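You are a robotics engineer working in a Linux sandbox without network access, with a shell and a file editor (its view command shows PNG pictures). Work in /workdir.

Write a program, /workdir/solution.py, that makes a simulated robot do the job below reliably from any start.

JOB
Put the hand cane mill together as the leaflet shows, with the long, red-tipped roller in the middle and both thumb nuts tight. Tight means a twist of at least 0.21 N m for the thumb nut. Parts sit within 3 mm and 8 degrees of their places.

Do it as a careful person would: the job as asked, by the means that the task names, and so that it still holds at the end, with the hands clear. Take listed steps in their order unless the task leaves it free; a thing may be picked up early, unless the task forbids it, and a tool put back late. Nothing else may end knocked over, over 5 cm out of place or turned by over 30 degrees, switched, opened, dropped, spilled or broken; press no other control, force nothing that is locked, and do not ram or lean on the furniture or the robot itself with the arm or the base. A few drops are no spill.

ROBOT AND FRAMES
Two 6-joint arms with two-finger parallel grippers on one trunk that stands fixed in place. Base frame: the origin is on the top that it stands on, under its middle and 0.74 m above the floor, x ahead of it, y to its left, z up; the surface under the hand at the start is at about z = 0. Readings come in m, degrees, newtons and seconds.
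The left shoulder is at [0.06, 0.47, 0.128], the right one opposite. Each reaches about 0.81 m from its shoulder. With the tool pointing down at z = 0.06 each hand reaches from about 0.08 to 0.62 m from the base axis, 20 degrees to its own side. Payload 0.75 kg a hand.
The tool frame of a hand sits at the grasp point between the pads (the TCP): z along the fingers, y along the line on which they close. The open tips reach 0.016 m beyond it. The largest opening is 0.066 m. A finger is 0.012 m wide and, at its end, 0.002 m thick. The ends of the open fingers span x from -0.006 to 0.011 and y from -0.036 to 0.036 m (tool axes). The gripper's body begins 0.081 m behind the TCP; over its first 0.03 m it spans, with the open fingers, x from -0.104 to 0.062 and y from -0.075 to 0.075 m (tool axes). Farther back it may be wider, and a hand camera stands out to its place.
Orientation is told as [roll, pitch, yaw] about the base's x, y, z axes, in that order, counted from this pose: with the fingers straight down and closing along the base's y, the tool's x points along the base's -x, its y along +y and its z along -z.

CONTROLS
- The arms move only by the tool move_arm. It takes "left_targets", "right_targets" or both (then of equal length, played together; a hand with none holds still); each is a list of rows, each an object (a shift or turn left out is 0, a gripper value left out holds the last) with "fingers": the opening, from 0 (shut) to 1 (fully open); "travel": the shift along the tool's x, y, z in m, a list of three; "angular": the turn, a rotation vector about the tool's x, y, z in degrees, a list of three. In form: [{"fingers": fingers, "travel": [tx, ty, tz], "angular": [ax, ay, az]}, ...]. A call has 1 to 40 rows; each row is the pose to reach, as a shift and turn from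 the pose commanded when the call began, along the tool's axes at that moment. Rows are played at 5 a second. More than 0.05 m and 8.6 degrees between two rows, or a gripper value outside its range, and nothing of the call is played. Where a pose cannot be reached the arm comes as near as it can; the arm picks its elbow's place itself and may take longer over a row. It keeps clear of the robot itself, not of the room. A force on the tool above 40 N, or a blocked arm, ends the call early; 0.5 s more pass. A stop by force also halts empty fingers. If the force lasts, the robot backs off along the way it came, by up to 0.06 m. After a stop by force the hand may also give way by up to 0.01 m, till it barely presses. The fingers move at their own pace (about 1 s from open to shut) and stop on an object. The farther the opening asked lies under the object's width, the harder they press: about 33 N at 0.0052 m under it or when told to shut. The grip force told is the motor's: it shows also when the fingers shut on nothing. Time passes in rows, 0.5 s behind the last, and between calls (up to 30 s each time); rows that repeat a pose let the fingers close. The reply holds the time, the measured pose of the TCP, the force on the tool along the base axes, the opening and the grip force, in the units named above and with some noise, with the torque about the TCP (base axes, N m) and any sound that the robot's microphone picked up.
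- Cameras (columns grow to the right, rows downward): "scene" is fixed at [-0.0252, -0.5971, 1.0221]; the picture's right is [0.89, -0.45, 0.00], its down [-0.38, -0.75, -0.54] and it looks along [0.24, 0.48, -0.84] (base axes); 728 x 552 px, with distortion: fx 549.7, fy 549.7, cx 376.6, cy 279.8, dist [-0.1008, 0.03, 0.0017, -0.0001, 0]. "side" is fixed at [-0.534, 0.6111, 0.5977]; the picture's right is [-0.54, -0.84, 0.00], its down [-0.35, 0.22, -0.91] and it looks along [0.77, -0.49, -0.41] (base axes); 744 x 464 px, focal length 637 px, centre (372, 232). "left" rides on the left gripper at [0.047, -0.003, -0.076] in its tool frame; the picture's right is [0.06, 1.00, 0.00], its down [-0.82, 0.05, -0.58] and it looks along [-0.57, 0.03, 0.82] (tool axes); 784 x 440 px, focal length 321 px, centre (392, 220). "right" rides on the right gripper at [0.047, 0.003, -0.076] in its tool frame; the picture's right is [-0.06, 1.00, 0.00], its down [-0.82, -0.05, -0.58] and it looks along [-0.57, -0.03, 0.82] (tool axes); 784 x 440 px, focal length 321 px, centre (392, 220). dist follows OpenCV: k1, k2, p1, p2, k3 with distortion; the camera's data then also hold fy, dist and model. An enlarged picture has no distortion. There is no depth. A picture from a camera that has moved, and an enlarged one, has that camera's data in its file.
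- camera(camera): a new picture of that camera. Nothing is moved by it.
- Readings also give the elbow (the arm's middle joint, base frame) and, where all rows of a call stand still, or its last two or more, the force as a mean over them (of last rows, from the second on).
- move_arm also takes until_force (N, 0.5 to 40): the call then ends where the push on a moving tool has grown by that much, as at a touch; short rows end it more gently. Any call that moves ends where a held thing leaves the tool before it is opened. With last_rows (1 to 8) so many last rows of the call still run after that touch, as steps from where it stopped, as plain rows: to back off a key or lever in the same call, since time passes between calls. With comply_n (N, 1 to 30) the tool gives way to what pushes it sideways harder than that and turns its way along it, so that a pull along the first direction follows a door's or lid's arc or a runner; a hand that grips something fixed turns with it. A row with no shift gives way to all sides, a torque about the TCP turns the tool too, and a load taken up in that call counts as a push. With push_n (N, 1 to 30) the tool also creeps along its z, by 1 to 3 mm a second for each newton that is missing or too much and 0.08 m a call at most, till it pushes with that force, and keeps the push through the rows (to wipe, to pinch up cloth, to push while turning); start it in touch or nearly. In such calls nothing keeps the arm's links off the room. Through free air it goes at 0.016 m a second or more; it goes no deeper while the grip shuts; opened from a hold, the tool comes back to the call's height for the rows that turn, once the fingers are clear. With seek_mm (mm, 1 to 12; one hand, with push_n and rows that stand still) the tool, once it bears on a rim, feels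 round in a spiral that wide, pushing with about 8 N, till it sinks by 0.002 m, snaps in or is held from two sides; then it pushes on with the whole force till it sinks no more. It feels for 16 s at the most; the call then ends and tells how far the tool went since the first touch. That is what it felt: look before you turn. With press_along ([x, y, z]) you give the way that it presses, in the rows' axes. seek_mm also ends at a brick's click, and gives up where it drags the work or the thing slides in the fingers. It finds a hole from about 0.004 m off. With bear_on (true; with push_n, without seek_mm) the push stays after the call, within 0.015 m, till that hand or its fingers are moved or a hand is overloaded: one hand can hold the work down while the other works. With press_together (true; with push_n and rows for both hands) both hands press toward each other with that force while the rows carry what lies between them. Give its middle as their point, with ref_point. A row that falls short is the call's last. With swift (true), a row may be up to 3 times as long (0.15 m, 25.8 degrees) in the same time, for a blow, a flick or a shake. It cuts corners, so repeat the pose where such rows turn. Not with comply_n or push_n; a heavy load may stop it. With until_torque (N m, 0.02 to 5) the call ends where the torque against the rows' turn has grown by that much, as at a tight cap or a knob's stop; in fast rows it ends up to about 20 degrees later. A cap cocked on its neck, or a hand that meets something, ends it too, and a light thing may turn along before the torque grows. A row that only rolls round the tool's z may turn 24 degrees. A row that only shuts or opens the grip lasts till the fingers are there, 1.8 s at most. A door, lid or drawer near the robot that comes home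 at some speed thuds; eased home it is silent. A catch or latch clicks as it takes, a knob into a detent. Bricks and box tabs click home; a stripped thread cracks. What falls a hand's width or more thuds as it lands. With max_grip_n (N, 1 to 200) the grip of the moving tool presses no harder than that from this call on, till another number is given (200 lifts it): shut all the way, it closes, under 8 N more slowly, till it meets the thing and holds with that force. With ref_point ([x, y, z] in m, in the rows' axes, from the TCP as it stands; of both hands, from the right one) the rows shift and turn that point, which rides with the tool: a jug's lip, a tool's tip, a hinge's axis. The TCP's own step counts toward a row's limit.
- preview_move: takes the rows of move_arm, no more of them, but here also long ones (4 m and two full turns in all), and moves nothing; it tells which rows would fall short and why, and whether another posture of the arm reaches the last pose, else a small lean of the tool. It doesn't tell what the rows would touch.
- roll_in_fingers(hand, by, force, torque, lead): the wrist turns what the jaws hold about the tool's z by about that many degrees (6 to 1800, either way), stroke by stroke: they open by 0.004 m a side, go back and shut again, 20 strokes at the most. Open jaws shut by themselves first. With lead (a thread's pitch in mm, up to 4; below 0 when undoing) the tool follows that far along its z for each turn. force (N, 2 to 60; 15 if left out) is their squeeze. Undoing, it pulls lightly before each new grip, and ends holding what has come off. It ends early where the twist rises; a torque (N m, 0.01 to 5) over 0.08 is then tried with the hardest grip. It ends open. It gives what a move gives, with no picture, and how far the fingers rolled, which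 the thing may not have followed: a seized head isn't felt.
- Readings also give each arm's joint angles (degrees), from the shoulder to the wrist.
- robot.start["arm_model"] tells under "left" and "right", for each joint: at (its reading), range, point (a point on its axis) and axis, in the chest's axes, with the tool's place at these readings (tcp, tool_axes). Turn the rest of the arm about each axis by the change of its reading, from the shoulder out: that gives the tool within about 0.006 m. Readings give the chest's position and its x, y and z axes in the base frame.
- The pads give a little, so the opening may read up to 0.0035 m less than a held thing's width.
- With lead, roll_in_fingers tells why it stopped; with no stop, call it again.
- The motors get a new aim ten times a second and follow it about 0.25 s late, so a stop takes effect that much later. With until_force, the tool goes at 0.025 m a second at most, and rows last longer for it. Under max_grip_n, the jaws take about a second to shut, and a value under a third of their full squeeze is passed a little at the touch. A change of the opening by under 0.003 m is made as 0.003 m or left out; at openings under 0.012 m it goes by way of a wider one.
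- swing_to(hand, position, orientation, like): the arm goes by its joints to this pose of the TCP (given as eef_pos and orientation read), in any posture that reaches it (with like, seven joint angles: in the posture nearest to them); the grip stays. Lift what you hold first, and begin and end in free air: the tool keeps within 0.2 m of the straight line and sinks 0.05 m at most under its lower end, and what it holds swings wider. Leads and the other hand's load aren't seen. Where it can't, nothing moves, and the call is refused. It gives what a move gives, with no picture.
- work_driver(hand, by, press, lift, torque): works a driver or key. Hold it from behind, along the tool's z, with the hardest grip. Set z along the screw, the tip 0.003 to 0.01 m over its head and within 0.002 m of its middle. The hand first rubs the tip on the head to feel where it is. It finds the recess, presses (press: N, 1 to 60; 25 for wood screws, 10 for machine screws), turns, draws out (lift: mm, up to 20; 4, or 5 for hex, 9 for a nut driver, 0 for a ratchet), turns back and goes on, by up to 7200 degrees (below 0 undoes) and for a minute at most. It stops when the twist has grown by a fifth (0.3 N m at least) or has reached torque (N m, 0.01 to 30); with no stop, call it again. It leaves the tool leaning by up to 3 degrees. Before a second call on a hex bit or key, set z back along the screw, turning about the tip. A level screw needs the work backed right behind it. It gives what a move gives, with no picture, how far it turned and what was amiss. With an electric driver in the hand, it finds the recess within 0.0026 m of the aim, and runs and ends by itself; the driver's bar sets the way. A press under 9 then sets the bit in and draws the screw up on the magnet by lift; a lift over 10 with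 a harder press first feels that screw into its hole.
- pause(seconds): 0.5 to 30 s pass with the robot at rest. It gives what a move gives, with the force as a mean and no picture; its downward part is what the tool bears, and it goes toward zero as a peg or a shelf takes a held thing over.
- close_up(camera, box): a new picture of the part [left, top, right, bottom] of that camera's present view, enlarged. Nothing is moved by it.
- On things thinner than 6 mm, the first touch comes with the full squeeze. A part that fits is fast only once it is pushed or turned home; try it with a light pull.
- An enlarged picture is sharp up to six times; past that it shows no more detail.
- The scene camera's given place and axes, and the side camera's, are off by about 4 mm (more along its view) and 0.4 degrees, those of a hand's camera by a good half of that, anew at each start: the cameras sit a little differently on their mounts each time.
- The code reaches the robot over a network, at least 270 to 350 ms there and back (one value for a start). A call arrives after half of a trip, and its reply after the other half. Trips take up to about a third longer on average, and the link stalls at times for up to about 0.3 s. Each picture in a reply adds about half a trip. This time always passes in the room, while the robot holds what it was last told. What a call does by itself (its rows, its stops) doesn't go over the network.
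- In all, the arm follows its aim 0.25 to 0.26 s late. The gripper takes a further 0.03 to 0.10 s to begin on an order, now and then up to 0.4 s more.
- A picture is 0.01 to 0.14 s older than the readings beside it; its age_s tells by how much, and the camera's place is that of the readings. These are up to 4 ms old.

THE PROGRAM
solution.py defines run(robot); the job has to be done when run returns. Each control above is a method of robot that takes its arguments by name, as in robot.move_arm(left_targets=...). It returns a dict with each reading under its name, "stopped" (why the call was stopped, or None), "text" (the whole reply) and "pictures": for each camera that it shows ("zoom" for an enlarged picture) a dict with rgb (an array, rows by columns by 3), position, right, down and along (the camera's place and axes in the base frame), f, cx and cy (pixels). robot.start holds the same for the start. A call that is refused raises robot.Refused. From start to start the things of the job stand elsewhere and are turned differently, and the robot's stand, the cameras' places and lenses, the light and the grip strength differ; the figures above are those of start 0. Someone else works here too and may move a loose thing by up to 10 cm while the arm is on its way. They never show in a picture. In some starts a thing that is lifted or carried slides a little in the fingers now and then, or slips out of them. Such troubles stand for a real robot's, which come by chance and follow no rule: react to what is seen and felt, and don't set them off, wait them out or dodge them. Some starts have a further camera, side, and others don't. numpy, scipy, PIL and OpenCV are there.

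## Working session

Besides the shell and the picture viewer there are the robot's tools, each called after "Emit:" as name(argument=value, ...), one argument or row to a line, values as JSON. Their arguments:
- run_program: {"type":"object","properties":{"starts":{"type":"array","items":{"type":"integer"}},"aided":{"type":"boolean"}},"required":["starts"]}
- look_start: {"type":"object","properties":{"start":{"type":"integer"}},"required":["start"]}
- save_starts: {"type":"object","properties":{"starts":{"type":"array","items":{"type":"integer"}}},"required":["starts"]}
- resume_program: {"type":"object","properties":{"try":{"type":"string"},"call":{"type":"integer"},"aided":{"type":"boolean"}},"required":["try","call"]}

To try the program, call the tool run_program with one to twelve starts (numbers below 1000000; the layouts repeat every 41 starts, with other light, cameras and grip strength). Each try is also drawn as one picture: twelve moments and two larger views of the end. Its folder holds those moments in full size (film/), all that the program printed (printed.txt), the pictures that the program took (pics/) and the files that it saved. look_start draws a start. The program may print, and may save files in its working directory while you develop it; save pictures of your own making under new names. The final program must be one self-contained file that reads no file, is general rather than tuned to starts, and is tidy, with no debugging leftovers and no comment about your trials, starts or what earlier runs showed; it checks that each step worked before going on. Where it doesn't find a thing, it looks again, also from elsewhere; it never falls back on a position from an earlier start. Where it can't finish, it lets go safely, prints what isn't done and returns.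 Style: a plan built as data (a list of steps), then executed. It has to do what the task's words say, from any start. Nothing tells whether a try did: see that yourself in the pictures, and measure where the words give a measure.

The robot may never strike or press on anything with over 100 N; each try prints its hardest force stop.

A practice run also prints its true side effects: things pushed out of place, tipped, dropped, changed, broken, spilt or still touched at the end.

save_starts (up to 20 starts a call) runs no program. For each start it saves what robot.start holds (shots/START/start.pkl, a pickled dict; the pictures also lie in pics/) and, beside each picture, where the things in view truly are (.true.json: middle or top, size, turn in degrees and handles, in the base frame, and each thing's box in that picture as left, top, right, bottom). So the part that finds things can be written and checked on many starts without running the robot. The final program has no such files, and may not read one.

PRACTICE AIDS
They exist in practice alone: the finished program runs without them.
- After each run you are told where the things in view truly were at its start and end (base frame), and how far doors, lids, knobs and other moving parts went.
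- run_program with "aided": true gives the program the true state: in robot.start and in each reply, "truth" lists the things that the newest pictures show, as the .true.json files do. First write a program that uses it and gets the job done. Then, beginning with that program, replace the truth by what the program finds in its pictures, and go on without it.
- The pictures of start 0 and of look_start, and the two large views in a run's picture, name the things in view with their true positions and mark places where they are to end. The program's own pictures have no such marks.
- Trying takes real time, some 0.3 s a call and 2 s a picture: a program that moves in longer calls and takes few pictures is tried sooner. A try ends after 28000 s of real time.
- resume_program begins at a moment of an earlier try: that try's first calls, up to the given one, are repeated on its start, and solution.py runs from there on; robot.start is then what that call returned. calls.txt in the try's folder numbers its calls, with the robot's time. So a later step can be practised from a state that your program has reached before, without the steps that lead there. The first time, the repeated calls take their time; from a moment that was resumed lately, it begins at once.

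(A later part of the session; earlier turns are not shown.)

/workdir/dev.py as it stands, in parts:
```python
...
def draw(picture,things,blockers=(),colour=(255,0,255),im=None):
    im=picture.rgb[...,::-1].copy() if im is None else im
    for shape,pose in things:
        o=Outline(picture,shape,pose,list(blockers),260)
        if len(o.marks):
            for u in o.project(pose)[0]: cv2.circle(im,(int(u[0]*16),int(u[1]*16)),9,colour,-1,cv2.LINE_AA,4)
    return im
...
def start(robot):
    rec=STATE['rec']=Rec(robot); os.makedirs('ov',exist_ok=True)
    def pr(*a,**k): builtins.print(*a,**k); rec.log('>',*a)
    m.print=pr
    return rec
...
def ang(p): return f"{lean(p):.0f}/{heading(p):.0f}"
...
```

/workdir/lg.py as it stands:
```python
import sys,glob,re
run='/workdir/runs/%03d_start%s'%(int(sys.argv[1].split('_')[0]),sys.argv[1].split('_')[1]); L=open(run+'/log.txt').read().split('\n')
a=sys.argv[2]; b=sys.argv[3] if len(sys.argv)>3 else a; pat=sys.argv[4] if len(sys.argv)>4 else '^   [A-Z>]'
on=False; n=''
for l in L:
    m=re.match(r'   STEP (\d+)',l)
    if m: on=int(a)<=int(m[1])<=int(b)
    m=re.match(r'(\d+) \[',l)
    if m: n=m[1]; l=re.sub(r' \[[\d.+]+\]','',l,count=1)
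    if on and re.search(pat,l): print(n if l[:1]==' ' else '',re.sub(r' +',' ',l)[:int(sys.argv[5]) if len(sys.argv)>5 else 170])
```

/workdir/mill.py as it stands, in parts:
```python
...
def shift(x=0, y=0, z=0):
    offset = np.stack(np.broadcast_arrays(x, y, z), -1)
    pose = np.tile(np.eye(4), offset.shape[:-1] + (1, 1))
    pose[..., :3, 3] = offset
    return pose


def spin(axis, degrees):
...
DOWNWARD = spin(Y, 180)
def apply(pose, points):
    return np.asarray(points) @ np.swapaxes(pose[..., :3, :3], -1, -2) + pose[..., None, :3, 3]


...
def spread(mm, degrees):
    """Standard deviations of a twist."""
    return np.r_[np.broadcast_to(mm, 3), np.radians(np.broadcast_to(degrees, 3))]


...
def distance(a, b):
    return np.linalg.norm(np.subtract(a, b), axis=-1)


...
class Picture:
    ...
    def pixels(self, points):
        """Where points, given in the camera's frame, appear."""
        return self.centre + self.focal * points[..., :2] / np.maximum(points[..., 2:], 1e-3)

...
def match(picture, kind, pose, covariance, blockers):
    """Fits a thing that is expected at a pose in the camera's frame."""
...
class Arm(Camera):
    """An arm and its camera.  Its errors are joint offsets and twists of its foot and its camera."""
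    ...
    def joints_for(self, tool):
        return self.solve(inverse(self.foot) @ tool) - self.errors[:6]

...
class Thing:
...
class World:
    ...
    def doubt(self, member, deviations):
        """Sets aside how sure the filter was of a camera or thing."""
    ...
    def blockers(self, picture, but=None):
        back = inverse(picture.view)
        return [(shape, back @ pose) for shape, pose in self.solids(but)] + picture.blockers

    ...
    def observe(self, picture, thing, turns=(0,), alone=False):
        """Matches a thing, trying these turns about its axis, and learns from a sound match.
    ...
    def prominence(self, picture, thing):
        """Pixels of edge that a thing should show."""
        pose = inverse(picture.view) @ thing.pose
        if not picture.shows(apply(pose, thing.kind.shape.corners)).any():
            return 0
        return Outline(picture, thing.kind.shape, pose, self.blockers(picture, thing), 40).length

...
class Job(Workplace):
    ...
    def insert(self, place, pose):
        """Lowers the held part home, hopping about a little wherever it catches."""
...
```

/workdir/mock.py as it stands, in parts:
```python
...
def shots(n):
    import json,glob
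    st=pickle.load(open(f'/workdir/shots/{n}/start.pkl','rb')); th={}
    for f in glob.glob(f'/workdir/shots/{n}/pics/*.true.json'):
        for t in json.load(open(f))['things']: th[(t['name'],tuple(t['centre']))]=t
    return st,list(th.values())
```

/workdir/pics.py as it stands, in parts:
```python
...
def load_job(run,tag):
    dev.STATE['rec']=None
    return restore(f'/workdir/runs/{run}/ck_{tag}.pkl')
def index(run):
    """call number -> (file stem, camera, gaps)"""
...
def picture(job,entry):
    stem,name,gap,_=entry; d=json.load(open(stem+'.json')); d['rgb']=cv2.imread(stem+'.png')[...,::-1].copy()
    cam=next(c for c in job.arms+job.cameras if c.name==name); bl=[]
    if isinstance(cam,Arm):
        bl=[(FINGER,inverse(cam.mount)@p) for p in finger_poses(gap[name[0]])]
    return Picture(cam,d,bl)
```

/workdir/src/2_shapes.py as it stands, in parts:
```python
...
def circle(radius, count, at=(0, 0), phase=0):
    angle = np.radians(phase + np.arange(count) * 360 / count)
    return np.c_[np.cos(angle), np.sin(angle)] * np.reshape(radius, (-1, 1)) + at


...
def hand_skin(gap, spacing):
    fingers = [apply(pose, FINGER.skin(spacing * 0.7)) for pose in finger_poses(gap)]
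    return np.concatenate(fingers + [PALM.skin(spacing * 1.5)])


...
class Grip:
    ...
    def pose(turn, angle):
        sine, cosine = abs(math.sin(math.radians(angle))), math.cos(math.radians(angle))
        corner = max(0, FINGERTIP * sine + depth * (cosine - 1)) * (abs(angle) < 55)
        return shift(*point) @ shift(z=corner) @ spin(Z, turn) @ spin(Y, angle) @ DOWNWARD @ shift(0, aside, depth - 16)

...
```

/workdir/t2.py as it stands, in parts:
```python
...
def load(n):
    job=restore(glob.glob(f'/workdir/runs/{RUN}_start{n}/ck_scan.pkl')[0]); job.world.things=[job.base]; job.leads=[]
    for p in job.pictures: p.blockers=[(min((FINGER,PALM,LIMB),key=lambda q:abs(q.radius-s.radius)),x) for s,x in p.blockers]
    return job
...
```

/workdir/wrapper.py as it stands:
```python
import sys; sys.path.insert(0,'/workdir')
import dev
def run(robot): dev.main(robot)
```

Emit:
run_program(
  starts=[3,6],
)

```text
start 3: the program ran to its end; ended at 248 s after 702 calls; force stops 0; side effects: none; picture: runs/036_start3/film.png
truly, at the start (base frame, m): bronze bush middle [0.337, 0.299, 0.009], turned -28.0 degrees; short roller middle [0.51, 0.262, 0.064], turned -41.0 degrees; gear middle [0.114, -0.116, 0.011], turned -138.0 degrees; bronze bush middle [0.1, -0.031, 0.009], turned 95.0 degrees; long roller middle [0.29, 0.158, 0.075], turned 177.0 degrees; gear middle [0.382, -0.231, 0.011], turned -100.0 degrees; bronze bush middle [0.191, 0.099, 0.009], turned 44.0 degrees; short roller middle [0.277, 0.445, 0.064], turned 122.0 degrees; gear middle [0.187, -0.405, 0.011], turned -5.0 degrees; spacer tube middle [0.425, 0.175, 0.062], turned -90.0 degrees; spacer tube middle [0.425, 0.125, 0.062], turned -90.0 degrees; bridge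 plate middle [0.434, -0.048, 0.006], turned -79.0 degrees; crank middle [0.194, -0.053, 0.037], turned 77.0 degrees; thumb nut middle [0.197, -0.198, 0.009], turned -109.0 degrees; thumb nut middle [0.46, -0.384, 0.009], turned -144.0 degrees; draining block middle [0.425, 0.265, 0.02], turned -90.0 degrees
truly, at the end (base frame, m): bronze bush middle [0.337, 0.299, 0.009], turned -28.0 degrees; short roller middle [0.51, 0.262, 0.064], turned -41.0 degrees; gear middle [0.114, -0.116, 0.011], turned -138.0 degrees; bronze bush middle [0.1, -0.031, 0.009], turned 95.0 degrees; long roller middle [0.29, 0.158, 0.075], turned 177.0 degrees; gear middle [0.382, -0.231, 0.011], turned -100.0 degrees; bronze bush middle [0.191, 0.099, 0.009], turned 44.0 degrees; short roller middle [0.277, 0.445, 0.064], turned 122.0 degrees; gear middle [0.187, -0.405, 0.011], turned -5.0 degrees; spacer tube middle [0.425, 0.175, 0.062], turned -90.0 degrees; spacer tube middle [0.425, 0.125, 0.062], turned -90.0 degrees; bridge plate middle [0.434, -0.048, 0.006], turned -79.0 degrees; crank middle [0.194, -0.053, 0.037], turned 77.0 degrees; thumb nut middle [0.197, -0.198, 0.009], turned -109.0 degrees; thumb nut middle [0.46, -0.384, 0.009], turned -144.0 degrees; draining block middle [0.425, 0.265, 0.02], turned -90.0 degrees
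700

start 6: the program ran to its end; ended at 252 s after 702 calls; force stops 0; side effects: none; picture: runs/036_start6/film.png
truly, at the start (base frame, m): bronze bush middle [0.142, 0.012, 0.009], turned -48.0 degrees; short roller middle [0.547, 0.357, 0.024], turned -89.0 degrees; gear middle [0.28, -0.326, 0.011], turned 21.0 degrees; bronze bush middle [0.192, 0.446, 0.009], turned -66.0 degrees; long roller middle [0.293, 0.175, 0.024], turned 97.0 degrees; gear middle [0.176, -0.273, 0.011], turned -17.0 degrees; bronze bush middle [0.508, 0.279, 0.009], turned -50.0 degrees; short roller middle [0.577, 0.402, 0.064], turned -125.0 degrees; gear middle [0.349, -0.484, 0.011], turned 93.0 degrees; spacer tube middle [0.425, 0.225, 0.062], turned -90.0 degrees; spacer tube middle [0.425, 0.175, 0.062], turned -90.0 degrees; bridge plate middle [0.47, -0.045, 0.006], turned -99.0 degrees; crank middle [0.512, -0.317, 0.037], turned -156.0 degrees; thumb nut middle [0.203, 0.068, 0.009], turned 132.0 degrees; thumb nut middle [0.208, -0.36, 0.009], turned 68.0 degrees; draining block middle [0.425, 0.315, 0.02], turned -90.0 degrees
truly, at the end (base frame, m): bronze bush middle [0.142, 0.012, 0.009], turned -48.0 degrees; short roller middle [0.547, 0.357, 0.024], turned -89.0 degrees; gear middle [0.28, -0.326, 0.011], turned 21.0 degrees; bronze bush middle [0.192, 0.446, 0.009], turned -66.0 degrees; long roller middle [0.293, 0.175, 0.024], turned 97.0 degrees; gear middle [0.176, -0.273, 0.011], turned -17.0 degrees; bronze bush middle [0.508, 0.279, 0.009], turned -50.0 degrees; short roller middle [0.577, 0.402, 0.064], turned -125.0 degrees; gear middle [0.349, -0.484, 0.011], turned 93.0 degrees; spacer tube middle [0.425, 0.225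, 0.062], turned -90.0 degrees; spacer tube middle [0.425, 0.175, 0.062], turned -90.0 degrees; bridge plate middle [0.47, -0.045, 0.006], turned -99.0 degrees; crank middle [0.512, -0.317, 0.037], turned -156.0 degrees; thumb nut middle [0.203, 0.068, 0.009], turned 132.0 degrees; thumb nut middle [0.208, -0.36, 0.009], turned 68.0 degrees; draining block middle [0.425, 0.315, 0.02], turned -90.0 degrees
700
```

```bash
cd /workdir; cp wrapper.py solution.py; cat > gd.py <<'E'
import dev,re
from dev import *
D=sum((pickle.load(open(f'runs/036_start{s}/guard.pkl','rb')) for s in (3,6)),[])
print(Counter(re.sub(r'[\d.]+','#',t)[:110] for _,_,t in D).most_common(7))
st=pickle.load(open('shots/3/start.pkl','rb'))
class R: start=st
arm=Arm(R,'left'); rows=[]
for tool,gap,t in D:
    bad=sorted(set(map(int,re.findall(r'row (\d)',t))))
    if bad and bad[0]<5: continue
    P=apply(tool,hand_skin(gap,7)); near='foot' if tool[1,3]>250 else 'trunk'
    rows.append((near,bool(bad),P,arm.joints_for(tool),tool))
for near in('foot','trunk'):
    S=[r for r in rows if r[0]==near]; print(near,len(S),sum(r[1] for r in S))
    c=(60,470) if near=='foot' else (0,0)
    for z0,z1 in((0,15),(15,30),(30,50),(50,80),(80,110),(110,140),(140,170),(170,200),(200,260)):
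        def rmin(P): k=(P[:,2]>=z0)&(P[:,2]<z1); return distance(P[k,:2],c).min() if k.any() else 999
        ok=np.sort([rmin(r[2]) for r in S if not r[1]]); print('  z',z0,z1,'ok min',ok[:6].round())
pickle.dump(rows,open('tmp/guard.pkl','wb'))
E
python3 gd.py
```

```text
[('every row is in reach', 1090), ("left hand would fall short: row # (row #: the arm would meet the robot's body; short by # m and # degrees; no ", 188), ('left hand would fall short: row #, # (row #: joint # at its end (# is at the shoulder); short by # m and # deg', 91), ("left hand would fall short: row #, # (row #: the arm would meet the robot's body; short by # m and # degrees; ", 25), ("left hand would fall short: row # (row #: the arm would meet the robot's body; short by # m and # degrees; ano", 4), ('left hand would fall short: row #, # (row #: joint #, # at its end (# is at the shoulder); short by # m and # ', 2)]
foot 858 188
  z 0 15 ok min [114. 117. 119. 120. 122. 123.]
  z 15 30 ok min [103. 107. 112. 114. 115. 117.]
  z 30 50 ok min [106. 110. 115. 117. 117. 117.]
  z 50 80 ok min [109. 111. 111. 111. 112. 112.]
  z 80 110 ok min [80. 83. 83. 83. 85. 86.]
  z 110 140 ok min [79. 82. 83. 83. 83. 83.]
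  z 140 170 ok min [79. 80. 80. 80. 80. 80.]
  z 170 200 ok min [34. 49. 50. 52. 53. 55.]
  z 200 260 ok min [16. 30. 36. 39. 43. 48.]
trunk 423 3
  z 0 15 ok min [61. 64. 65. 67. 67. 68.]
  z 15 30 ok min [56. 59. 59. 61. 61. 63.]
  z 30 50 ok min [58. 61. 61. 62. 63. 63.]
  z 50 80 ok min [54. 54. 60. 61. 63. 64.]
  z 80 110 ok min [52. 53. 62. 63. 63. 63.]
  z 110 140 ok min [57. 57. 60. 63. 64. 64.]
  z 140 170 ok min [47. 48. 48. 50. 59. 60.]
  z 170 200 ok min [43. 46. 50. 55. 55. 56.]
  z 200 260 ok min [45. 46. 52. 55. 58. 60.]
```

```bash
cd /workdir; python3 - <<'E'
import dev
from dev import *
rows=[r for r in pickle.load(open('tmp/guard.pkl','rb')) if r[0]=='foot']; bad=np.array([r[1] for r in rows])
for H in (60,70,80,90,100):
    for name,f in (('disc',lambda P:distance(P[:,:2],(60,470))),('box',lambda P:np.abs(P[:,:2]-(60,470)).max(1))):
        d=np.array([f(r[2][r[2][:,2]<H]).min() if (r[2][:,2]<H).any() else 999 for r in rows])
        print(H,name,[(R,int((bad&(d>R)).sum()),int((~bad&(d<=R)).sum())) for R in (100,105,110,115,120,125,130,140)])
import matplotlib; 
E
python3 - <<'E'
import sys; sys.path.insert(0,'/workdir')
import dev
from dev import *
rows=[r for r in pickle.load(open('/workdir/tmp/guard.pkl','rb')) if r[0]=='foot']
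im=np.full((900,1500,3),255,np.uint8)
for k,(z0,z1) in enumerate(((0,30),(30,85))):
  for r in rows:
    P=r[2]; P=P[(P[:,2]>=z0)&(P[:,2]<z1)]
    if not r[1]:
        for p in P[::2]: cv2.circle(im,(int(k*750+50+(p[0]-60)*3),int(450-(p[1]-470)*2.5)),1,(0,170,0),-1)
  for r in rows:
    P=r[2]; P=P[(P[:,2]>=z0)&(P[:,2]<z1)]
    if r[1] and len(P): p=P[distance(P[:,:2],(60,470)).argmin()]; cv2.circle(im,(int(k*750+50+(p[0]-60)*3),int(450-(p[1]-470)*2.5)),3,(0,0,255),-1)
  for R in(100,120): cv2.ellipse(im,(k*750+50,450),(R*3,int(R*2.5)),0,0,360,(0,0,0))
cv2.imwrite('/workdir/tmp/v.jpg',im)
E
```

```text
60 disc [(100, 180, 0), (105, 163, 1), (110, 142, 2), (115, 115, 5), (120, 81, 13), (125, 49, 34), (130, 28, 56), (140, 7, 112)]
60 box [(100, 98, 22), (105, 69, 37), (110, 45, 61), (115, 27, 98), (120, 16, 136), (125, 9, 177), (130, 3, 219), (140, 0, 288)]
70 disc [(100, 175, 0), (105, 152, 1), (110, 124, 2), (115, 94, 10), (120, 57, 20), (125, 31, 44), (130, 18, 68), (140, 4, 144)]
70 box [(100, 79, 29), (105, 51, 46), (110, 30, 76), (115, 16, 117), (120, 6, 159), (125, 3, 201), (130, 1, 243), (140, 0, 306)]
80 disc [(100, 162, 0), (105, 134, 1), (110, 105, 3), (115, 61, 16), (120, 36, 34), (125, 15, 56), (130, 5, 86), (140, 0, 171)]
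80 box [(100, 55, 36), (105, 35, 63), (110, 16, 97), (115, 8, 136), (120, 5, 178), (125, 0, 217), (130, 0, 256), (140, 0, 320)]
90 disc [(100, 154, 3), (105, 123, 5), (110, 94, 12), (115, 47, 26), (120, 22, 49), (125, 13, 75), (130, 1, 115), (140, 0, 198)]
90 box [(100, 50, 51), (105, 31, 79), (110, 12, 117), (115, 7, 155), (120, 3, 199), (125, 0, 238), (130, 0, 269), (140, 0, 328)]
100 disc [(100, 129, 22), (105, 96, 41), (110, 61, 69), (115, 29, 109), (120, 11, 143), (125, 5, 188), (130, 0, 240), (140, 0, 345)]
100 box [(100, 37, 128), (105, 20, 181), (110, 6, 234), (115, 4, 303), (120, 1, 358), (125, 0, 418), (130, 0, 470), (140, 0, 555)]Traceback (most recent call last):
  File "<stdin>", line 8, in <module>
ModuleNotFoundError: No module named 'matplotlib'
```

View /workdir/tmp/v.jpg

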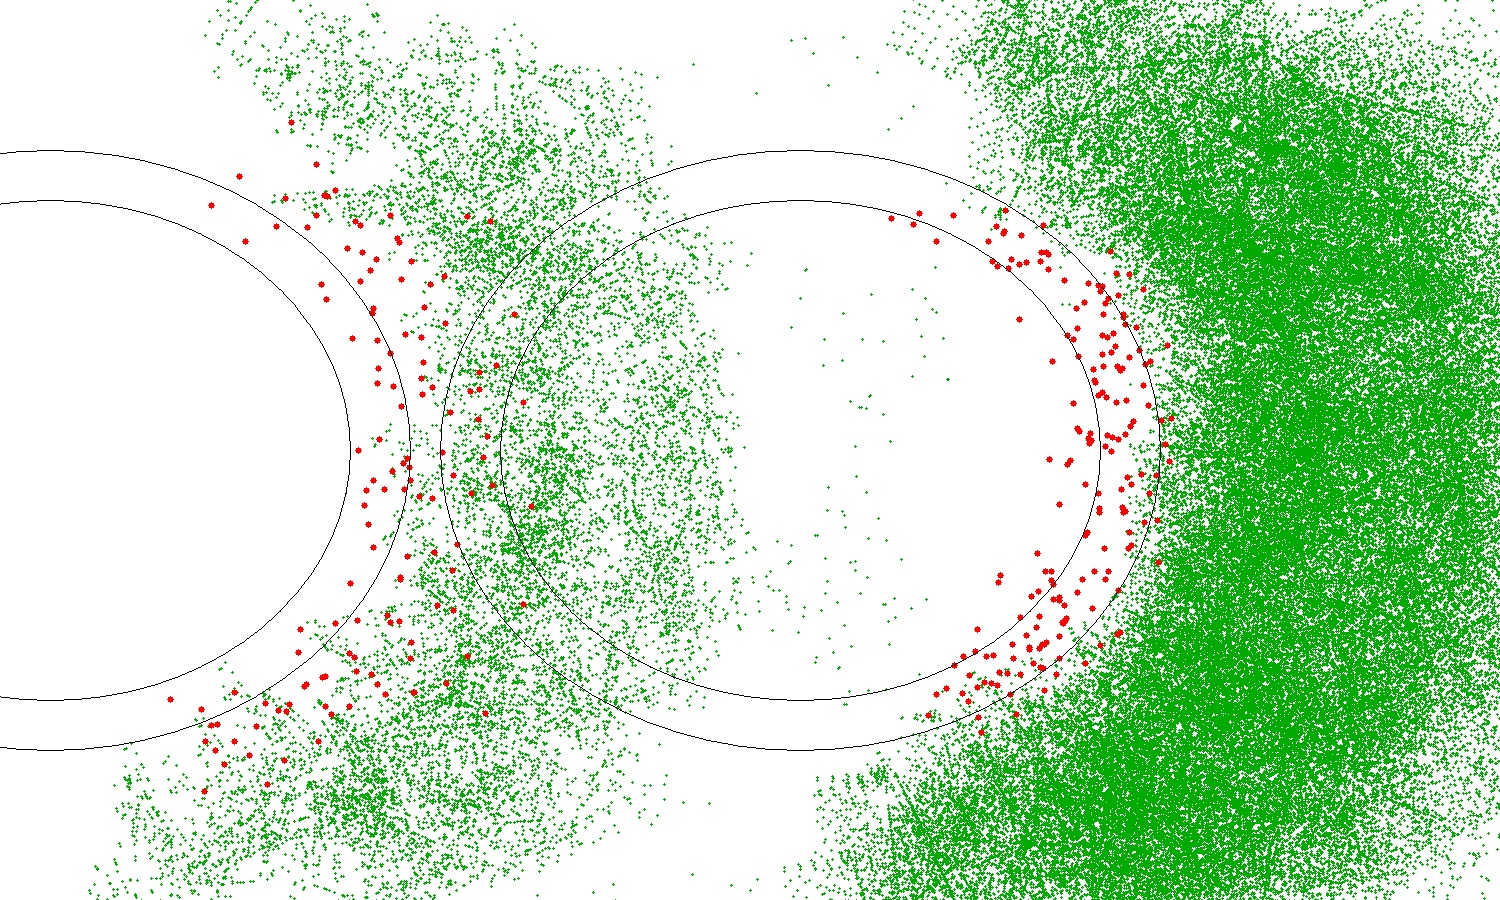

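```bash
cd /workdir; python3 - <<'E'
import dev,re
from dev import *
D=sum((pickle.load(open(f'runs/036_start{s}/guard.pkl','rb')) for s in (3,6)),[])
S=[]
for tool,gap,t in D:
    bad=sorted(set(map(int,re.findall(r'row (\d)',t))))
    if (bad and bad[0]<5) or tool[1,3]<250: continue
    S.append((tool,gap,bool(bad)))
bad=np.array([s[2] for s in S]); res=[]
for mode in ('gap','full','shut'):
  P=[apply(t,hand_skin({'gap':g,'full':66,'shut':0}[mode],7)) for t,g,_ in S]
  for R0 in (80,90,100,110):
    for H0 in (55,65,75):
        d=np.array([np.hypot(np.maximum(distance(p[:,:2],(60,470))-R0,0),np.maximum(p[:,2]-H0,0)).min() for p in P])
        e=[((bad&(d>T)).sum()+(~bad&(d<=T)).sum(),T) for T in range(1,50)]; res.append((min(e),mode,R0,H0,d[bad].max().round(),d[~bad].min().round()))
for r in sorted(res)[:5]: print(r)
E
python3 lg.py 35_6 15 15 '^   (CHOOSE|>)' 120 | tail -4; python3 - <<'E'
import sys; sys.path.insert(0,'/workdir')
from mock import *
o=[]
for n in range(30):
    for t in shots(n)[1]:
        c=np.array(t['centre'])*1000; o.append((round(np.hypot(c[0]-60,abs(c[1])-470)),n,t['name'],t['tilt']))
print(sorted(o)[:16])
E
```

```text
((np.int64(39), 7), 'full', 110, 75, np.float64(13.0), np.float64(0.0))
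((np.int64(42), 15), 'full', 100, 75, np.float64(22.0), np.float64(4.0))
((np.int64(43), 18), 'full', 100, 65, np.float64(25.0), np.float64(4.0))
((np.int64(46), 27), 'full', 90, 65, np.float64(35.0), np.float64(14.0))
((np.int64(47), 10), 'full', 110, 65, np.float64(16.0), np.float64(0.0))
694  CHOOSE bronze bush [193. 445. 16.] 180/174 left angle 135 w 20 tilt 45
702  > Trying to fit the right bush: left arm stopped: out of reach
710  CHOOSE bronze bush [192. 444. 16.] 180/174 left angle 135 w 20 tilt 45
747  CHOOSE bronze bush [494. 508. 10.] 69/139 left angle 37 w 30 tilt 32
[(134, 6, 'bronze bush', 180), (143, 3, 'gear', 0), (143, 10, 'gear', 0), (145, 13, 'bronze bush', 0), (147, 2, 'bronze bush', 69), (150, 17, 'thumb nut', 0), (150, 19, 'gear', 0), (150, 27, 'gear', 0), (151, 0, 'gear', 0), (151, 22, 'short roller', 0), (153, 21, 'thumb nut', 0), (155, 26, 'bronze bush', 0), (156, 0, 'thumb nut', 0), (163, 20, 'bronze bush', 0), (164, 14, 'bronze bush', 0), (164, 22, 'gear', 0)]
```

```bash
cd /workdir; python3 - <<'E'
import dev,re
from dev import *
def d(pos,o,g):
    t=shift(*pos)@spin(Z,o[2])@spin(Y,o[1])@spin(X,o[0])@DOWNWARD; p=apply(t,hand_skin(g,7)); return np.hypot(np.maximum(distance(p[:,:2],(60,470))-110,0),np.maximum(p[:,2]-75,0)).min().round(1)
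for pos,o,g in (((198.4,456.2,23.3),(4,44.8,57),37),((199.7,458.5,29.1),(-4.3,-45.1,-122.5),37),((156.7,363.8,62.6),(-.5,-.5,-80.6),48),((156.9,363.3,59.5),(-.7,-.7,-80.9),48)): print(d(pos,o,g),d(pos,o,66))
E
python3 lg.py 35_6 15 15 '^7[1-4][0-9] |^   [A-Z>]' 140 | awk '$1>=714 && $1<=757' | grep -v camera | cut -c1-125; python3 lg.py 35_13 14 14 '^90[0-9] move' 140
```

```text
2.5 0.0
3.7 0.0
2.2 1.1
1.4 0.0
 714 move_arm t=1979.9 l [219.2 484.2 60.4] [ 4.7 44.8 57.8] gap 37.4 grip 0.1 F [2.8, 1.3, -0.7] 
 716 move_arm t=1982.9 l [205.9 465.8 36.8] [ 4.4 45. 57. ] gap 37.4 grip 0.0 F [4.0, 0.3, -4.2] 
 717 move_arm t=1985.1 l [199. 455.5 24.6] [ 4.2 44.6 57.3] gap 37.4 grip 0.1 F [-4.1, -0.2, -1.1] 
 718 move_arm t=1987.1 l [198.7 453.4 22.6] [ 4.3 44.9 57.3] gap 37.4 grip 0.1 F [8.5, 3.7, -1.7] 
 719 move_arm t=1988.8 l [198. 453.4 22.2] [ 4.3 44.9 57.3] gap 19.8 grip 33.0 F [5.7, 1.8, -0.1] 
720  LOAD True [-1.07 2.37 -3.05 1.2 0.89 -0.26] gap 19.8
 721 move_arm t=1992.2 l [196.4 452.8 52.5] [ 4. 44.6 57.1] gap 19.8 grip 33.3 F [1.5, 0.8, -3.6] 
722  LOAD True [-0.92 2.13 -2.61 0.73 1.51 -0.82] gap 19.8
 723 move_arm t=1996.3 l [194.8 454.9 177.3] [ 5. 44.2 58.3] gap 19.8 grip 33.0 F [-2.8, 0.5, -4.6] 
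 724 move_arm t=2003.8 l [437.8 511.9 242.2] [ -4.5 -44.8 125.8] gap 19.8 grip 33.2 F [-7.4, 1.3, -4.3] 
 725 move_arm t=2007.7 l [490. 504.3 61.3] [ -4.9 -45.2 125.7] gap 19.8 grip 33.6 F [4.8, -0.9, -1.9] 
726  LOAD True [-1.06 2.37 -2.98 -0.38 0.95 -0.86] gap 19.8
 727 move_arm t=2010.7 l [490.2 503.2 42.2] [ -5.2 -46.2 125.7] gap 19.8 grip 32.5 F [-6.0, 0.8, -1.8] 
727  CARRY [484.5 512.2 27. ] miss [-0.3 -1.2 0. ]
 728 move_arm t=2012.7 l [490.1 503.6 34.2] [ -5.3 -46.1 125.7] gap 19.8 grip 33.4 F [-7.6, 1.7, -1.3] 
728  CARRY [484.5 512.2 19. ] miss [-0.5 -0.9 0. ]
 729 move_arm t=2014.3 l [491.7 503.9 35.2] [ -5.5 -46. 125.9] gap 19.8 grip 33.5 F [11.7, -1.7, -0.6] 
729  CARRY [484.5 512.2 19. ] miss [ 1.2 -0.6 1. ]
 730 move_arm t=2016.0 l [489.3 504.4 35.1] [ -5.2 -46.2 125.6] gap 19.8 grip 33.5 F [-7.2, 1.7, -2.1] 
730  CARRY [484.4 512.2 19. ] miss [-1.2 -0.1 0.9]
 731 move_arm t=2017.7 l [490.5 504.2 34.7] [ -5.4 -46.3 125.8] gap 19.8 grip 33.1 F [-6.5, 1.9, -1.9] 
731  CARRY [484.5 512.2 19. ] miss [-0.1 -0.2 0.5]
 732 move_arm t=2020.1 l [490.3 504.7 28.2] [ -5. -46.6 125.4] gap 19.6 grip 33.5 F [7.1, -3.2, 1.3] 
732  CARRY [484.5 512.2 13. ] miss [-0.4 0.3 0.1]
 733 move_arm t=2021.7 l [490.7 505. 28.2] [ -5.1 -46.4 125.4] gap 37.6 grip 0.1 F [-0.9, -0.5, -0.7] 
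 734 move_arm t=2024.8 l [509.6 473.2 67.6] [ -5.1 -46.6 125.6] gap 37.6 grip 0.2 F [5.8, -0.5, -1.2] 
735  FORGET bronze bush [484. 512. 15.]
 736 move_arm t=2030.1 l [510.4 504.2 266.8] [ -1.5 -0.9 159.8] gap 37.6 grip 0.0 F [4.8, 0.1, 3.9] 
 737 move_arm t=2031.8 l [509.9 504.2 266.9] [ -1.4 -1.1 159.8] gap 65.7 grip 0.1 F [-5.3, -0.2, -5.5] 
 739 close_up t=None left 
 740 move_arm t=2040.2 l [451.2 499.3 265.5] [ 1.9 -0.5 42.9] gap 65.7 grip 0.0 F [7.6, -0.2, 3.2] 
 742 close_up t=None left 
 743 move_arm t=2046.3 l [183.7 557.3 284.7] [ 0.4 0.2 35.2] gap 65.7 grip 0.0 F [1.8, -1.4, -0.2] 
 746 close_up t=None scene 
 747 close_up t=None side 
747  CANDS bbu69(488,514)=0.55 bbu69(488,514)=0.55 bbu69(488,514)=0.54 bbu0(486,515)=0.22 bbu0(493,512)=0.21 bbu0(489,510)=0.
747  ADD bronze bush [488. 514. 13.] 69/139
747  CHOOSE bronze bush [494. 508. 10.] 69/139 left angle 37 w 30 tilt 32
 748 move_arm t=2057.9 l [453.6 541.9 194. ] [ -1.5 -30.3 -38.8] gap 65.7 grip 0.1 F [4.9, 2.7, 2.7] 
 749 move_arm t=2061.0 l [452.3 538.3 69.9] [ -1.6 -31.1 -39.4] gap 65.7 grip 0.1 F [-4.5, -2.2, -2.9] 
756  LOAD True [-0.05 -0.41 2.38 -0.09 0.32 0.23] gap 28.7
 900 move_arm t=2406.0 l [215.1 185. 195.3] [-22.3 2. 17.5] gap 65.7 grip 0.0 F [2.7, -1.7, 1.1] 
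 901 move_arm t=2411.5 l [161.4 356.2 82.1] [ -0.9 6.5 -50.6] gap 65.7 grip 0.1 F [1.1, -2.6, 0.8] 
 902 move_arm t=2413.1 l [161.4 356.2 82.1] [ -0.9 6.5 -50.6] gap 47.9 grip 0.0 F [-0.5, 0.9, -1.3] 
 904 move_arm t=2416.2 l [158.9 359.7 49.1] [ -0.9 6.8 -50.5] gap 47.9 grip 0.1 F [2.9, -1.5, 0.4] 
 905 move_arm t=2418.5 l [157.9 361.6 32.2] [ -0.8 6.6 -50.5] gap 47.9 grip 0.1 F [-0.6, 0.0, -1.7] 
 906 move_arm t=2420.4 l [157.6 361.3 27.5] [ -0.8 6.8 -50.4] gap 47.9 grip 0.1 F [-1.3, 3.5, -2.1] 
 907 move_arm t=2422.1 l [157.9 361.1 27.6] [ -0.7 6.7 -50.4] gap 27.7 grip 26.1 F [-1.2, 3.6, 0.2] 
 909 move_arm t=2425.6 l [157.4 361.5 59. ] [ -0.7 6.6 -50.3] gap 27.7 grip 26.1 F [2.1, -1.2, 0.3] 
```

```bash
cd /workdir; cat > t4.py <<'E'
from pics import *
run='035_start13'; job=load_job(run,1); ix=index(run); W=job.world
ims=[]
guess=Thing(GEAR,shift(89,-71)@spin(Z,-30)); W.doubt(guess,spread((4,4,.3),(.2,.2,4)))
for c in ix:
    if not 14<c<=85: continue
    p=picture(job,ix[c])
    if W.prominence(p,guess)<50: continue
    r=W.observe(p,guess,GEAR.yaws,alone=True); print(c,ix[c][1],ix[c][3],round(r.support,2),round(r.length),guess.middle,ang(guess.pose))
    im=draw(p,[(GEAR.shape,r.pose)],W.blockers(p,guess)); u=p.pixels(apply(r.pose,GEAR.shape.middle)[0]).astype(int); s=int(50*p.focal/r.pose[2,3])
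    cut=lambda i:cv2.resize(cv2.getRectSubPix(i,(2*s,2*s),tuple(map(float,u))),(170,170),interpolation=cv2.INTER_CUBIC)
    ims.append(np.vstack([cut(p.rgb[...,::-1].copy()),cut(im)]))
while len(ims)%9: ims.append(0*ims[0])
cv2.imwrite('tmp/v.jpg',np.vstack([np.hstack(ims[i:i+9]) for i in range(0,len(ims),9)]))
E
python3 t4.py
```

```text
17 left camera 0.28 299 [ 89. -71.  11.] 0/-30
21 left camera 0.26 302 [ 89. -71.  11.] 0/-30
23 left camera 0.24 53 [ 89. -71.  11.] 0/-30
26 left camera 0.27 249 [ 89. -71.  11.] 0/-30
28 left camera 0.27 274 [ 89. -71.  11.] 0/-30
34 right camera 0.47 137 [ 88.52 -72.14  11.  ] 0/-29
38 right camera 0.33 286 [ 88.52 -72.14  11.  ] 0/-29
43 right camera 0.29 274 [ 88.52 -72.14  11.  ] 0/-29
45 right camera 0.35 322 [ 88.52 -72.14  11.  ] 0/-29
```

View /workdir/tmp/v.jpg

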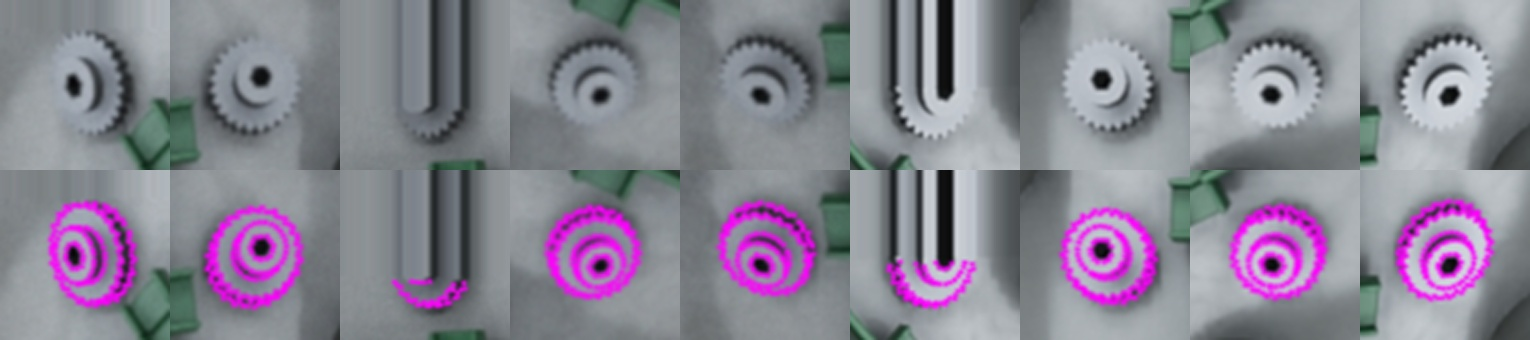

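```bash
cd /workdir; python3 lg.py 35_3 19 19 '^   (CHOOSE|LOAD|CARRY|SEATED|crank)|move_arm' 135 | tail -32; for s in 3 6 2 16 13; do echo "== $s"; python3 lg.py 35_$s 9 12 '^   ROLL' 60 | awk '{printf "%s ", ($NF=="None"?"stop":sprintf("%.2f",$NF))} END{print ""}'; python3 lg.py 35_$s 13 19 '^   SEATED' 60 | awk '{$1="";$2="";printf "%s |", $0} END{print ""}'; done
```

```text
668  LOAD True [-0.52 -0.39 -0.3 0.14 1.05 -0.21] gap 17.4
 669 move_arm t=1725.5 r [185.3 -66.9 231.1] [ 1.8 -14.1 75.1] gap 17.4 grip 20.9 F [0.9, 0.8, -2.8] 
 670 move_arm t=1730.9 r [247.4 -66.5 224.2] [ 1.4 -3.4 0.2] gap 17.4 grip 21.1 F [0.1, 0.0, -3.0] 
 671 move_arm t=1736.4 r [304.9 -80.8 213.7] [ -0.2 -11. -76.5] gap 17.4 grip 21.4 F [6.8, 13.1, 6.0] 
672  crank: sup 0.69 sur 0.3 len 1140 d [ 0.02 -0.01 -0.32 0.84 -0.23 -0.02]
672  LOAD True [-0.59 -0.37 0.02 0.26 0.2 -0.06] gap 17.4
 673 move_arm t=1739.8 r [304.4 -81.6 191.8] [ -0.4 -12.3 -76.4] gap 17.4 grip 21.3 F [0.8, 1.6, -1.9] 
673  CARRY [299.6 -50.7 173.8] miss [-0.6 0.4 -1.4]
 674 move_arm t=1741.5 r [304.4 -81.1 194.7] [ -0.4 -12.3 -76.5] gap 17.4 grip 21.4 F [3.2, 3.1, 1.0] 
674  CARRY [299.6 -50.2 174.6] miss [-0.6 0.4 0.7]
 675 move_arm t=1743.1 r [304.7 -80.6 194.6] [ -0.3 -12.1 -76.5] gap 17.4 grip 20.6 F [2.9, 5.2, 0.6] 
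675  CARRY [299.5 -50.2 174.6] miss [-0.2 1. 0.7]
 676 move_arm t=1744.8 r [305.5 -82.2 193.5] [ -0.2 -12.3 -76.6] gap 17.4 grip 21.0 F [7.8, 13.5, 4.6] 
676  CARRY [299.5 -50.3 174.5] miss [ 0.7 -0.6 -0.4]
 677 move_arm t=1746.4 r [304.8 -82.5 194.6] [ -0.4 -12.4 -76.6] gap 17.4 grip 20.7 F [2.5, 2.1, -0.5] 
677  CARRY [299.5 -50.2 174.6] miss [ 0. -1. 0.6]
 678 move_arm t=1748.9 r [304.5 -81.4 181.1] [ -0.5 -12.3 -76.6] gap 17.4 grip 20.4 F [-2.0, -4.0, -5.3] 
678  CARRY [299.4 -50.3 163.6] miss [-0.2 0.2 -1.9]
 679 move_arm t=1751.3 r [304.8 -81.4 168.5] [ -0.4 -12.2 -76.5] gap 17.4 grip 20.9 F [2.7, 5.6, -0.2] 
679  CARRY [299.1 -50.6 150.7] miss [ 0.3 0.5 -1.5]
 680 move_arm t=1754.0 r [296.1 -82.8 169.4] [ -0.7 -12.5 -90.7] gap 17.4 grip 21.4 F [3.8, 7.0, 0.4] 
680  CARRY [299. -50.6 150.1] miss [ 0.3 0. -0.2]
 681 move_arm t=1755.4 r [296.2 -82.6 169.4] [ -0.7 -12.4 -90.7] gap 35.4 grip 0.2 F [5.4, 9.4, 3.6] 
 682 move_arm t=1758.4 r [295.9 -69.2 224.1] [ -0.4 -12.3 -90.2] gap 35.4 grip 0.0 F [3.2, 5.1, 1.3] 
 683 move_arm t=1761.9 r [295.4 -44.1 197.1] [ -0.2 -12.1 -90.2] gap 35.4 grip 0.0 F [-3.0, -5.5, -4.0] 
 684 move_arm t=1763.5 r [295.5 -44.1 197.2] [ -0.2 -12.1 -90.2] gap 19.4 grip 0.0 F [3.3, 6.4, 2.1] 
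 685 move_arm t=1766.8 r [295.5 -44.2 183.1] [ -0.1 -11.5 -90.4] gap 19.6 grip 0.2 F [-0.7, -1.1, 3.2] 
 686 move_arm t=1768.8 r [296.1 -45.4 196. ] [ -0.4 -12.4 -90.4] gap 19.4 grip 0.1 F [-4.4, -8.3, -6.6] 
 687 move_arm t=1770.5 r [295.9 -45.8 198.7] [ -0.4 -12.2 -90.4] gap 44.4 grip 0.1 F [-8.5, -16.6, -8.1] 
 688 move_arm t=1772.3 r [296.9 -45.8 210.8] [ -0.3 -12.1 -90.5] gap 44.4 grip 0.1 F [7.9, 16.7, 7.6] 
689  crank: sup 0.70 sur 2.6 len 942 d [ 0.09 0.46 -0.84 2.46 6.07 -5. ]
689  SEATED [0.1 0.3 0.9] 2/-82
== 3
0.08 -0.00 0.06 0.00 0.07 -0.02 0.05 -0.03 0.05 0.01 0.03 -0.04 0.13 0.00 stop 0.03 0.02 0.37 0.01 0.02 0.00 0.01 0.04 0.03 0.09 0.03 -0.02 0.01 0.00 -0.04 0.07 -0.03 stop 0.04 0.00 0.33 0.43 
  [0.6 0.5 0. ] 1/-75 |  [ 0.5 -0.1 0.3] 0/-45 |  [ 0.7 -0.1 -0.7] 1/120 |  [0.4 0.2 1.7] 0/102 |  [0.4 0. 1.2] 0/-180 |  [0.5 0.5 1. ] 0/-62 |  [0.1 0.3 0.9] 2/-82 |
== 6
0.09 -0.00 0.03 0.03 0.05 0.05 0.02 -0.03 -0.00 -0.03 0.05 0.01 0.04 -0.05 stop -0.03 0.04 0.25 0.32 0.38 0.06 0.01 0.05 -0.01 0.05 0.01 0.06 -0.01 0.08 -0.01 0.04 -0.05 0.10 0.00 stop -0.01 0.02 0.32 0.37 
  [ 0. -0.1 0.1] 0/-30 |  [ 0.1 -0.1 0.2] 0/105 |  [-0.4 -0. -0.8] 0/-90 |  [0.2 0.2 1. ] 0/104 |  [-0.2 0. 0.9] 0/60 |  [0.2 0.2 1. ] 0/16 |  [-0.3 -0.5 1.6] 1/-88 |
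== 2
0.03 -0.01 0.05 -0.04 0.05 0.01 0.02 -0.00 0.04 0.01 0.05 -0.02 0.02 0.04 stop 0.02 0.02 0.21 0.20 0.35 0.02 0.02 0.02 -0.04 0.01 0.00 0.03 0.03 0.08 0.01 0.05 0.02 0.05 -0.01 stop -0.05 0.06 0.37 0.39 
  [0.8 0.2 0.1] 1/-45 |  [ 0.4 0.5 -0.4] 1/0 |  [ 0.5 0. -0.2] 1/-90 |  [0.4 0.3 1.8] 0/30 |  [0.1 0.2 0.8] 1/14 |  [0.6 0.2 0.9] 1/-46 |  [ 1. -0.1 1.1] 2/-90 |
== 16
0.00 -0.01 0.06 0.02 0.06 0.02 0.02 0.02 0.12 -0.00 0.04 -0.01 0.03 0.01 stop -0.01 0.01 0.25 0.36 0.10 0.03 0.00 0.01 0.10 0.05 0.06 -0.04 0.03 0.03 0.01 -0.03 0.08 0.04 stop -0.02 -0.01 0.35 
  [0.6 0.2 0.2] 1/-30 |  [0.2 0.2 0.9] 1/-60 |  [ 0.4 -0.2 0.6] 0/-30 |  [0.1 0. 2.7] 0/0 |  [-0.2 -0.2 1.7] 0/136 |  [0. 0.2 1.5] 0/-32 |  [0.2 0.2 0.4] 1/-92 |
== 13
0.06 -0.01 0.06 0.02 0.10 -0.05 0.07 0.02 0.05 -0.01 0.06 -0.06 0.06 0.01 stop 0.02 0.04 0.28 0.27 0.38 0.05 0.01 0.06 0.03 0.04 0.02 0.00 0.02 0.02 0.00 0.02 -0.00 0.03 0.01 stop 0.03 -0.01 0.35 
  [-0.3 -0.3 0. ] 0/-75 |  [0. 0.1 0.2] 1/90 |  [-0.1 0.1 0.2] 0/-45 |  [-0.4 -0.4 3.1] 1/90 |  [ 0.1 -0.1 1.5] 0/33 |
```

```bash
cd /workdir; cat > tm.py <<'E'
"""sim time, calls and hops per step"""
import re,sys,glob
for run in sorted(glob.glob(f'runs/{sys.argv[1]}_start*')):
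    t=0; rows=[]; n=0
    for l in open(run+'/log.txt'):
        m=re.match(r'(\d+) \[\S+ \w+ t=([\d.]+)',l)
        if m: t=float(m[2]); n=int(m[1])
        m=re.match(r'   STEP (\d+)',l)
        if m: rows.append([int(m[1]),t,0,0])
        if l.startswith('   CARRY') and rows: rows[-1][2]+=1
        if l.startswith('   >') and rows: rows[-1][3]+=1
    ts=[r[1] for r in rows]+[t]
    print(run[5:],f'{t:.0f}s {n} calls:',' '.join(f"{r[0]}:{b-r[1]:.0f}"+(f"c{r[2]}" if r[2]>11 else '')+'!'*r[3] for r,b in zip(rows,ts[1:])))
E
python3 tm.py 035
```

```text
035_start1 1738s 675 calls: 0:138 1:415 2:60 3:62 4:58 5:1003!!!!!!!
035_start13 3012s 1135 calls: 0:130 1:475 2:0 3:473c66! 4:71 5:306c18! 6:82c13 7:262c21!! 8:58 9:72 10:112 11:63 12:101 13:104 14:164!! 15:167c17 16:84 17:83 18:206!!!!!!!
035_start16 2242s 870 calls: 0:145 1:210 2:139 3:66 4:69 5:123c12 6:66c13 7:69c13 8:54 9:50 10:101 11:52 12:111 13:80 14:154c13 15:166c14 16:98 17:87 18:79 19:74 20:249!!!!!!!
035_start2 1912s 739 calls: 0:123 1:228 2:0 3:142 4:95! 5:65 6:72c15 7:69c12 8:58 9:48 10:109 11:69 12:123 13:75 14:77 15:87 16:85 17:81 18:83 19:172c16 20:35! 21:14
035_start3 1794s 697 calls: 0:137 1:210 2:0 3:55 4:61 5:58 6:69c15 7:152c23 8:57 9:51 10:115 11:60 12:101 13:78 14:102 15:113 16:84 17:86 18:98 19:84 20:13 21:9
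035_start6 2714s 1017 calls: 0:137 1:210 2:0 3:259c14! 4:61 5:191c17 6:80c12 7:147c21 8:61 9:72 10:112 11:60 12:108 13:96 14:85 15:470c24!!!!! 16:98 17:88 18:74 19:76 20:229!!!!!!!
```

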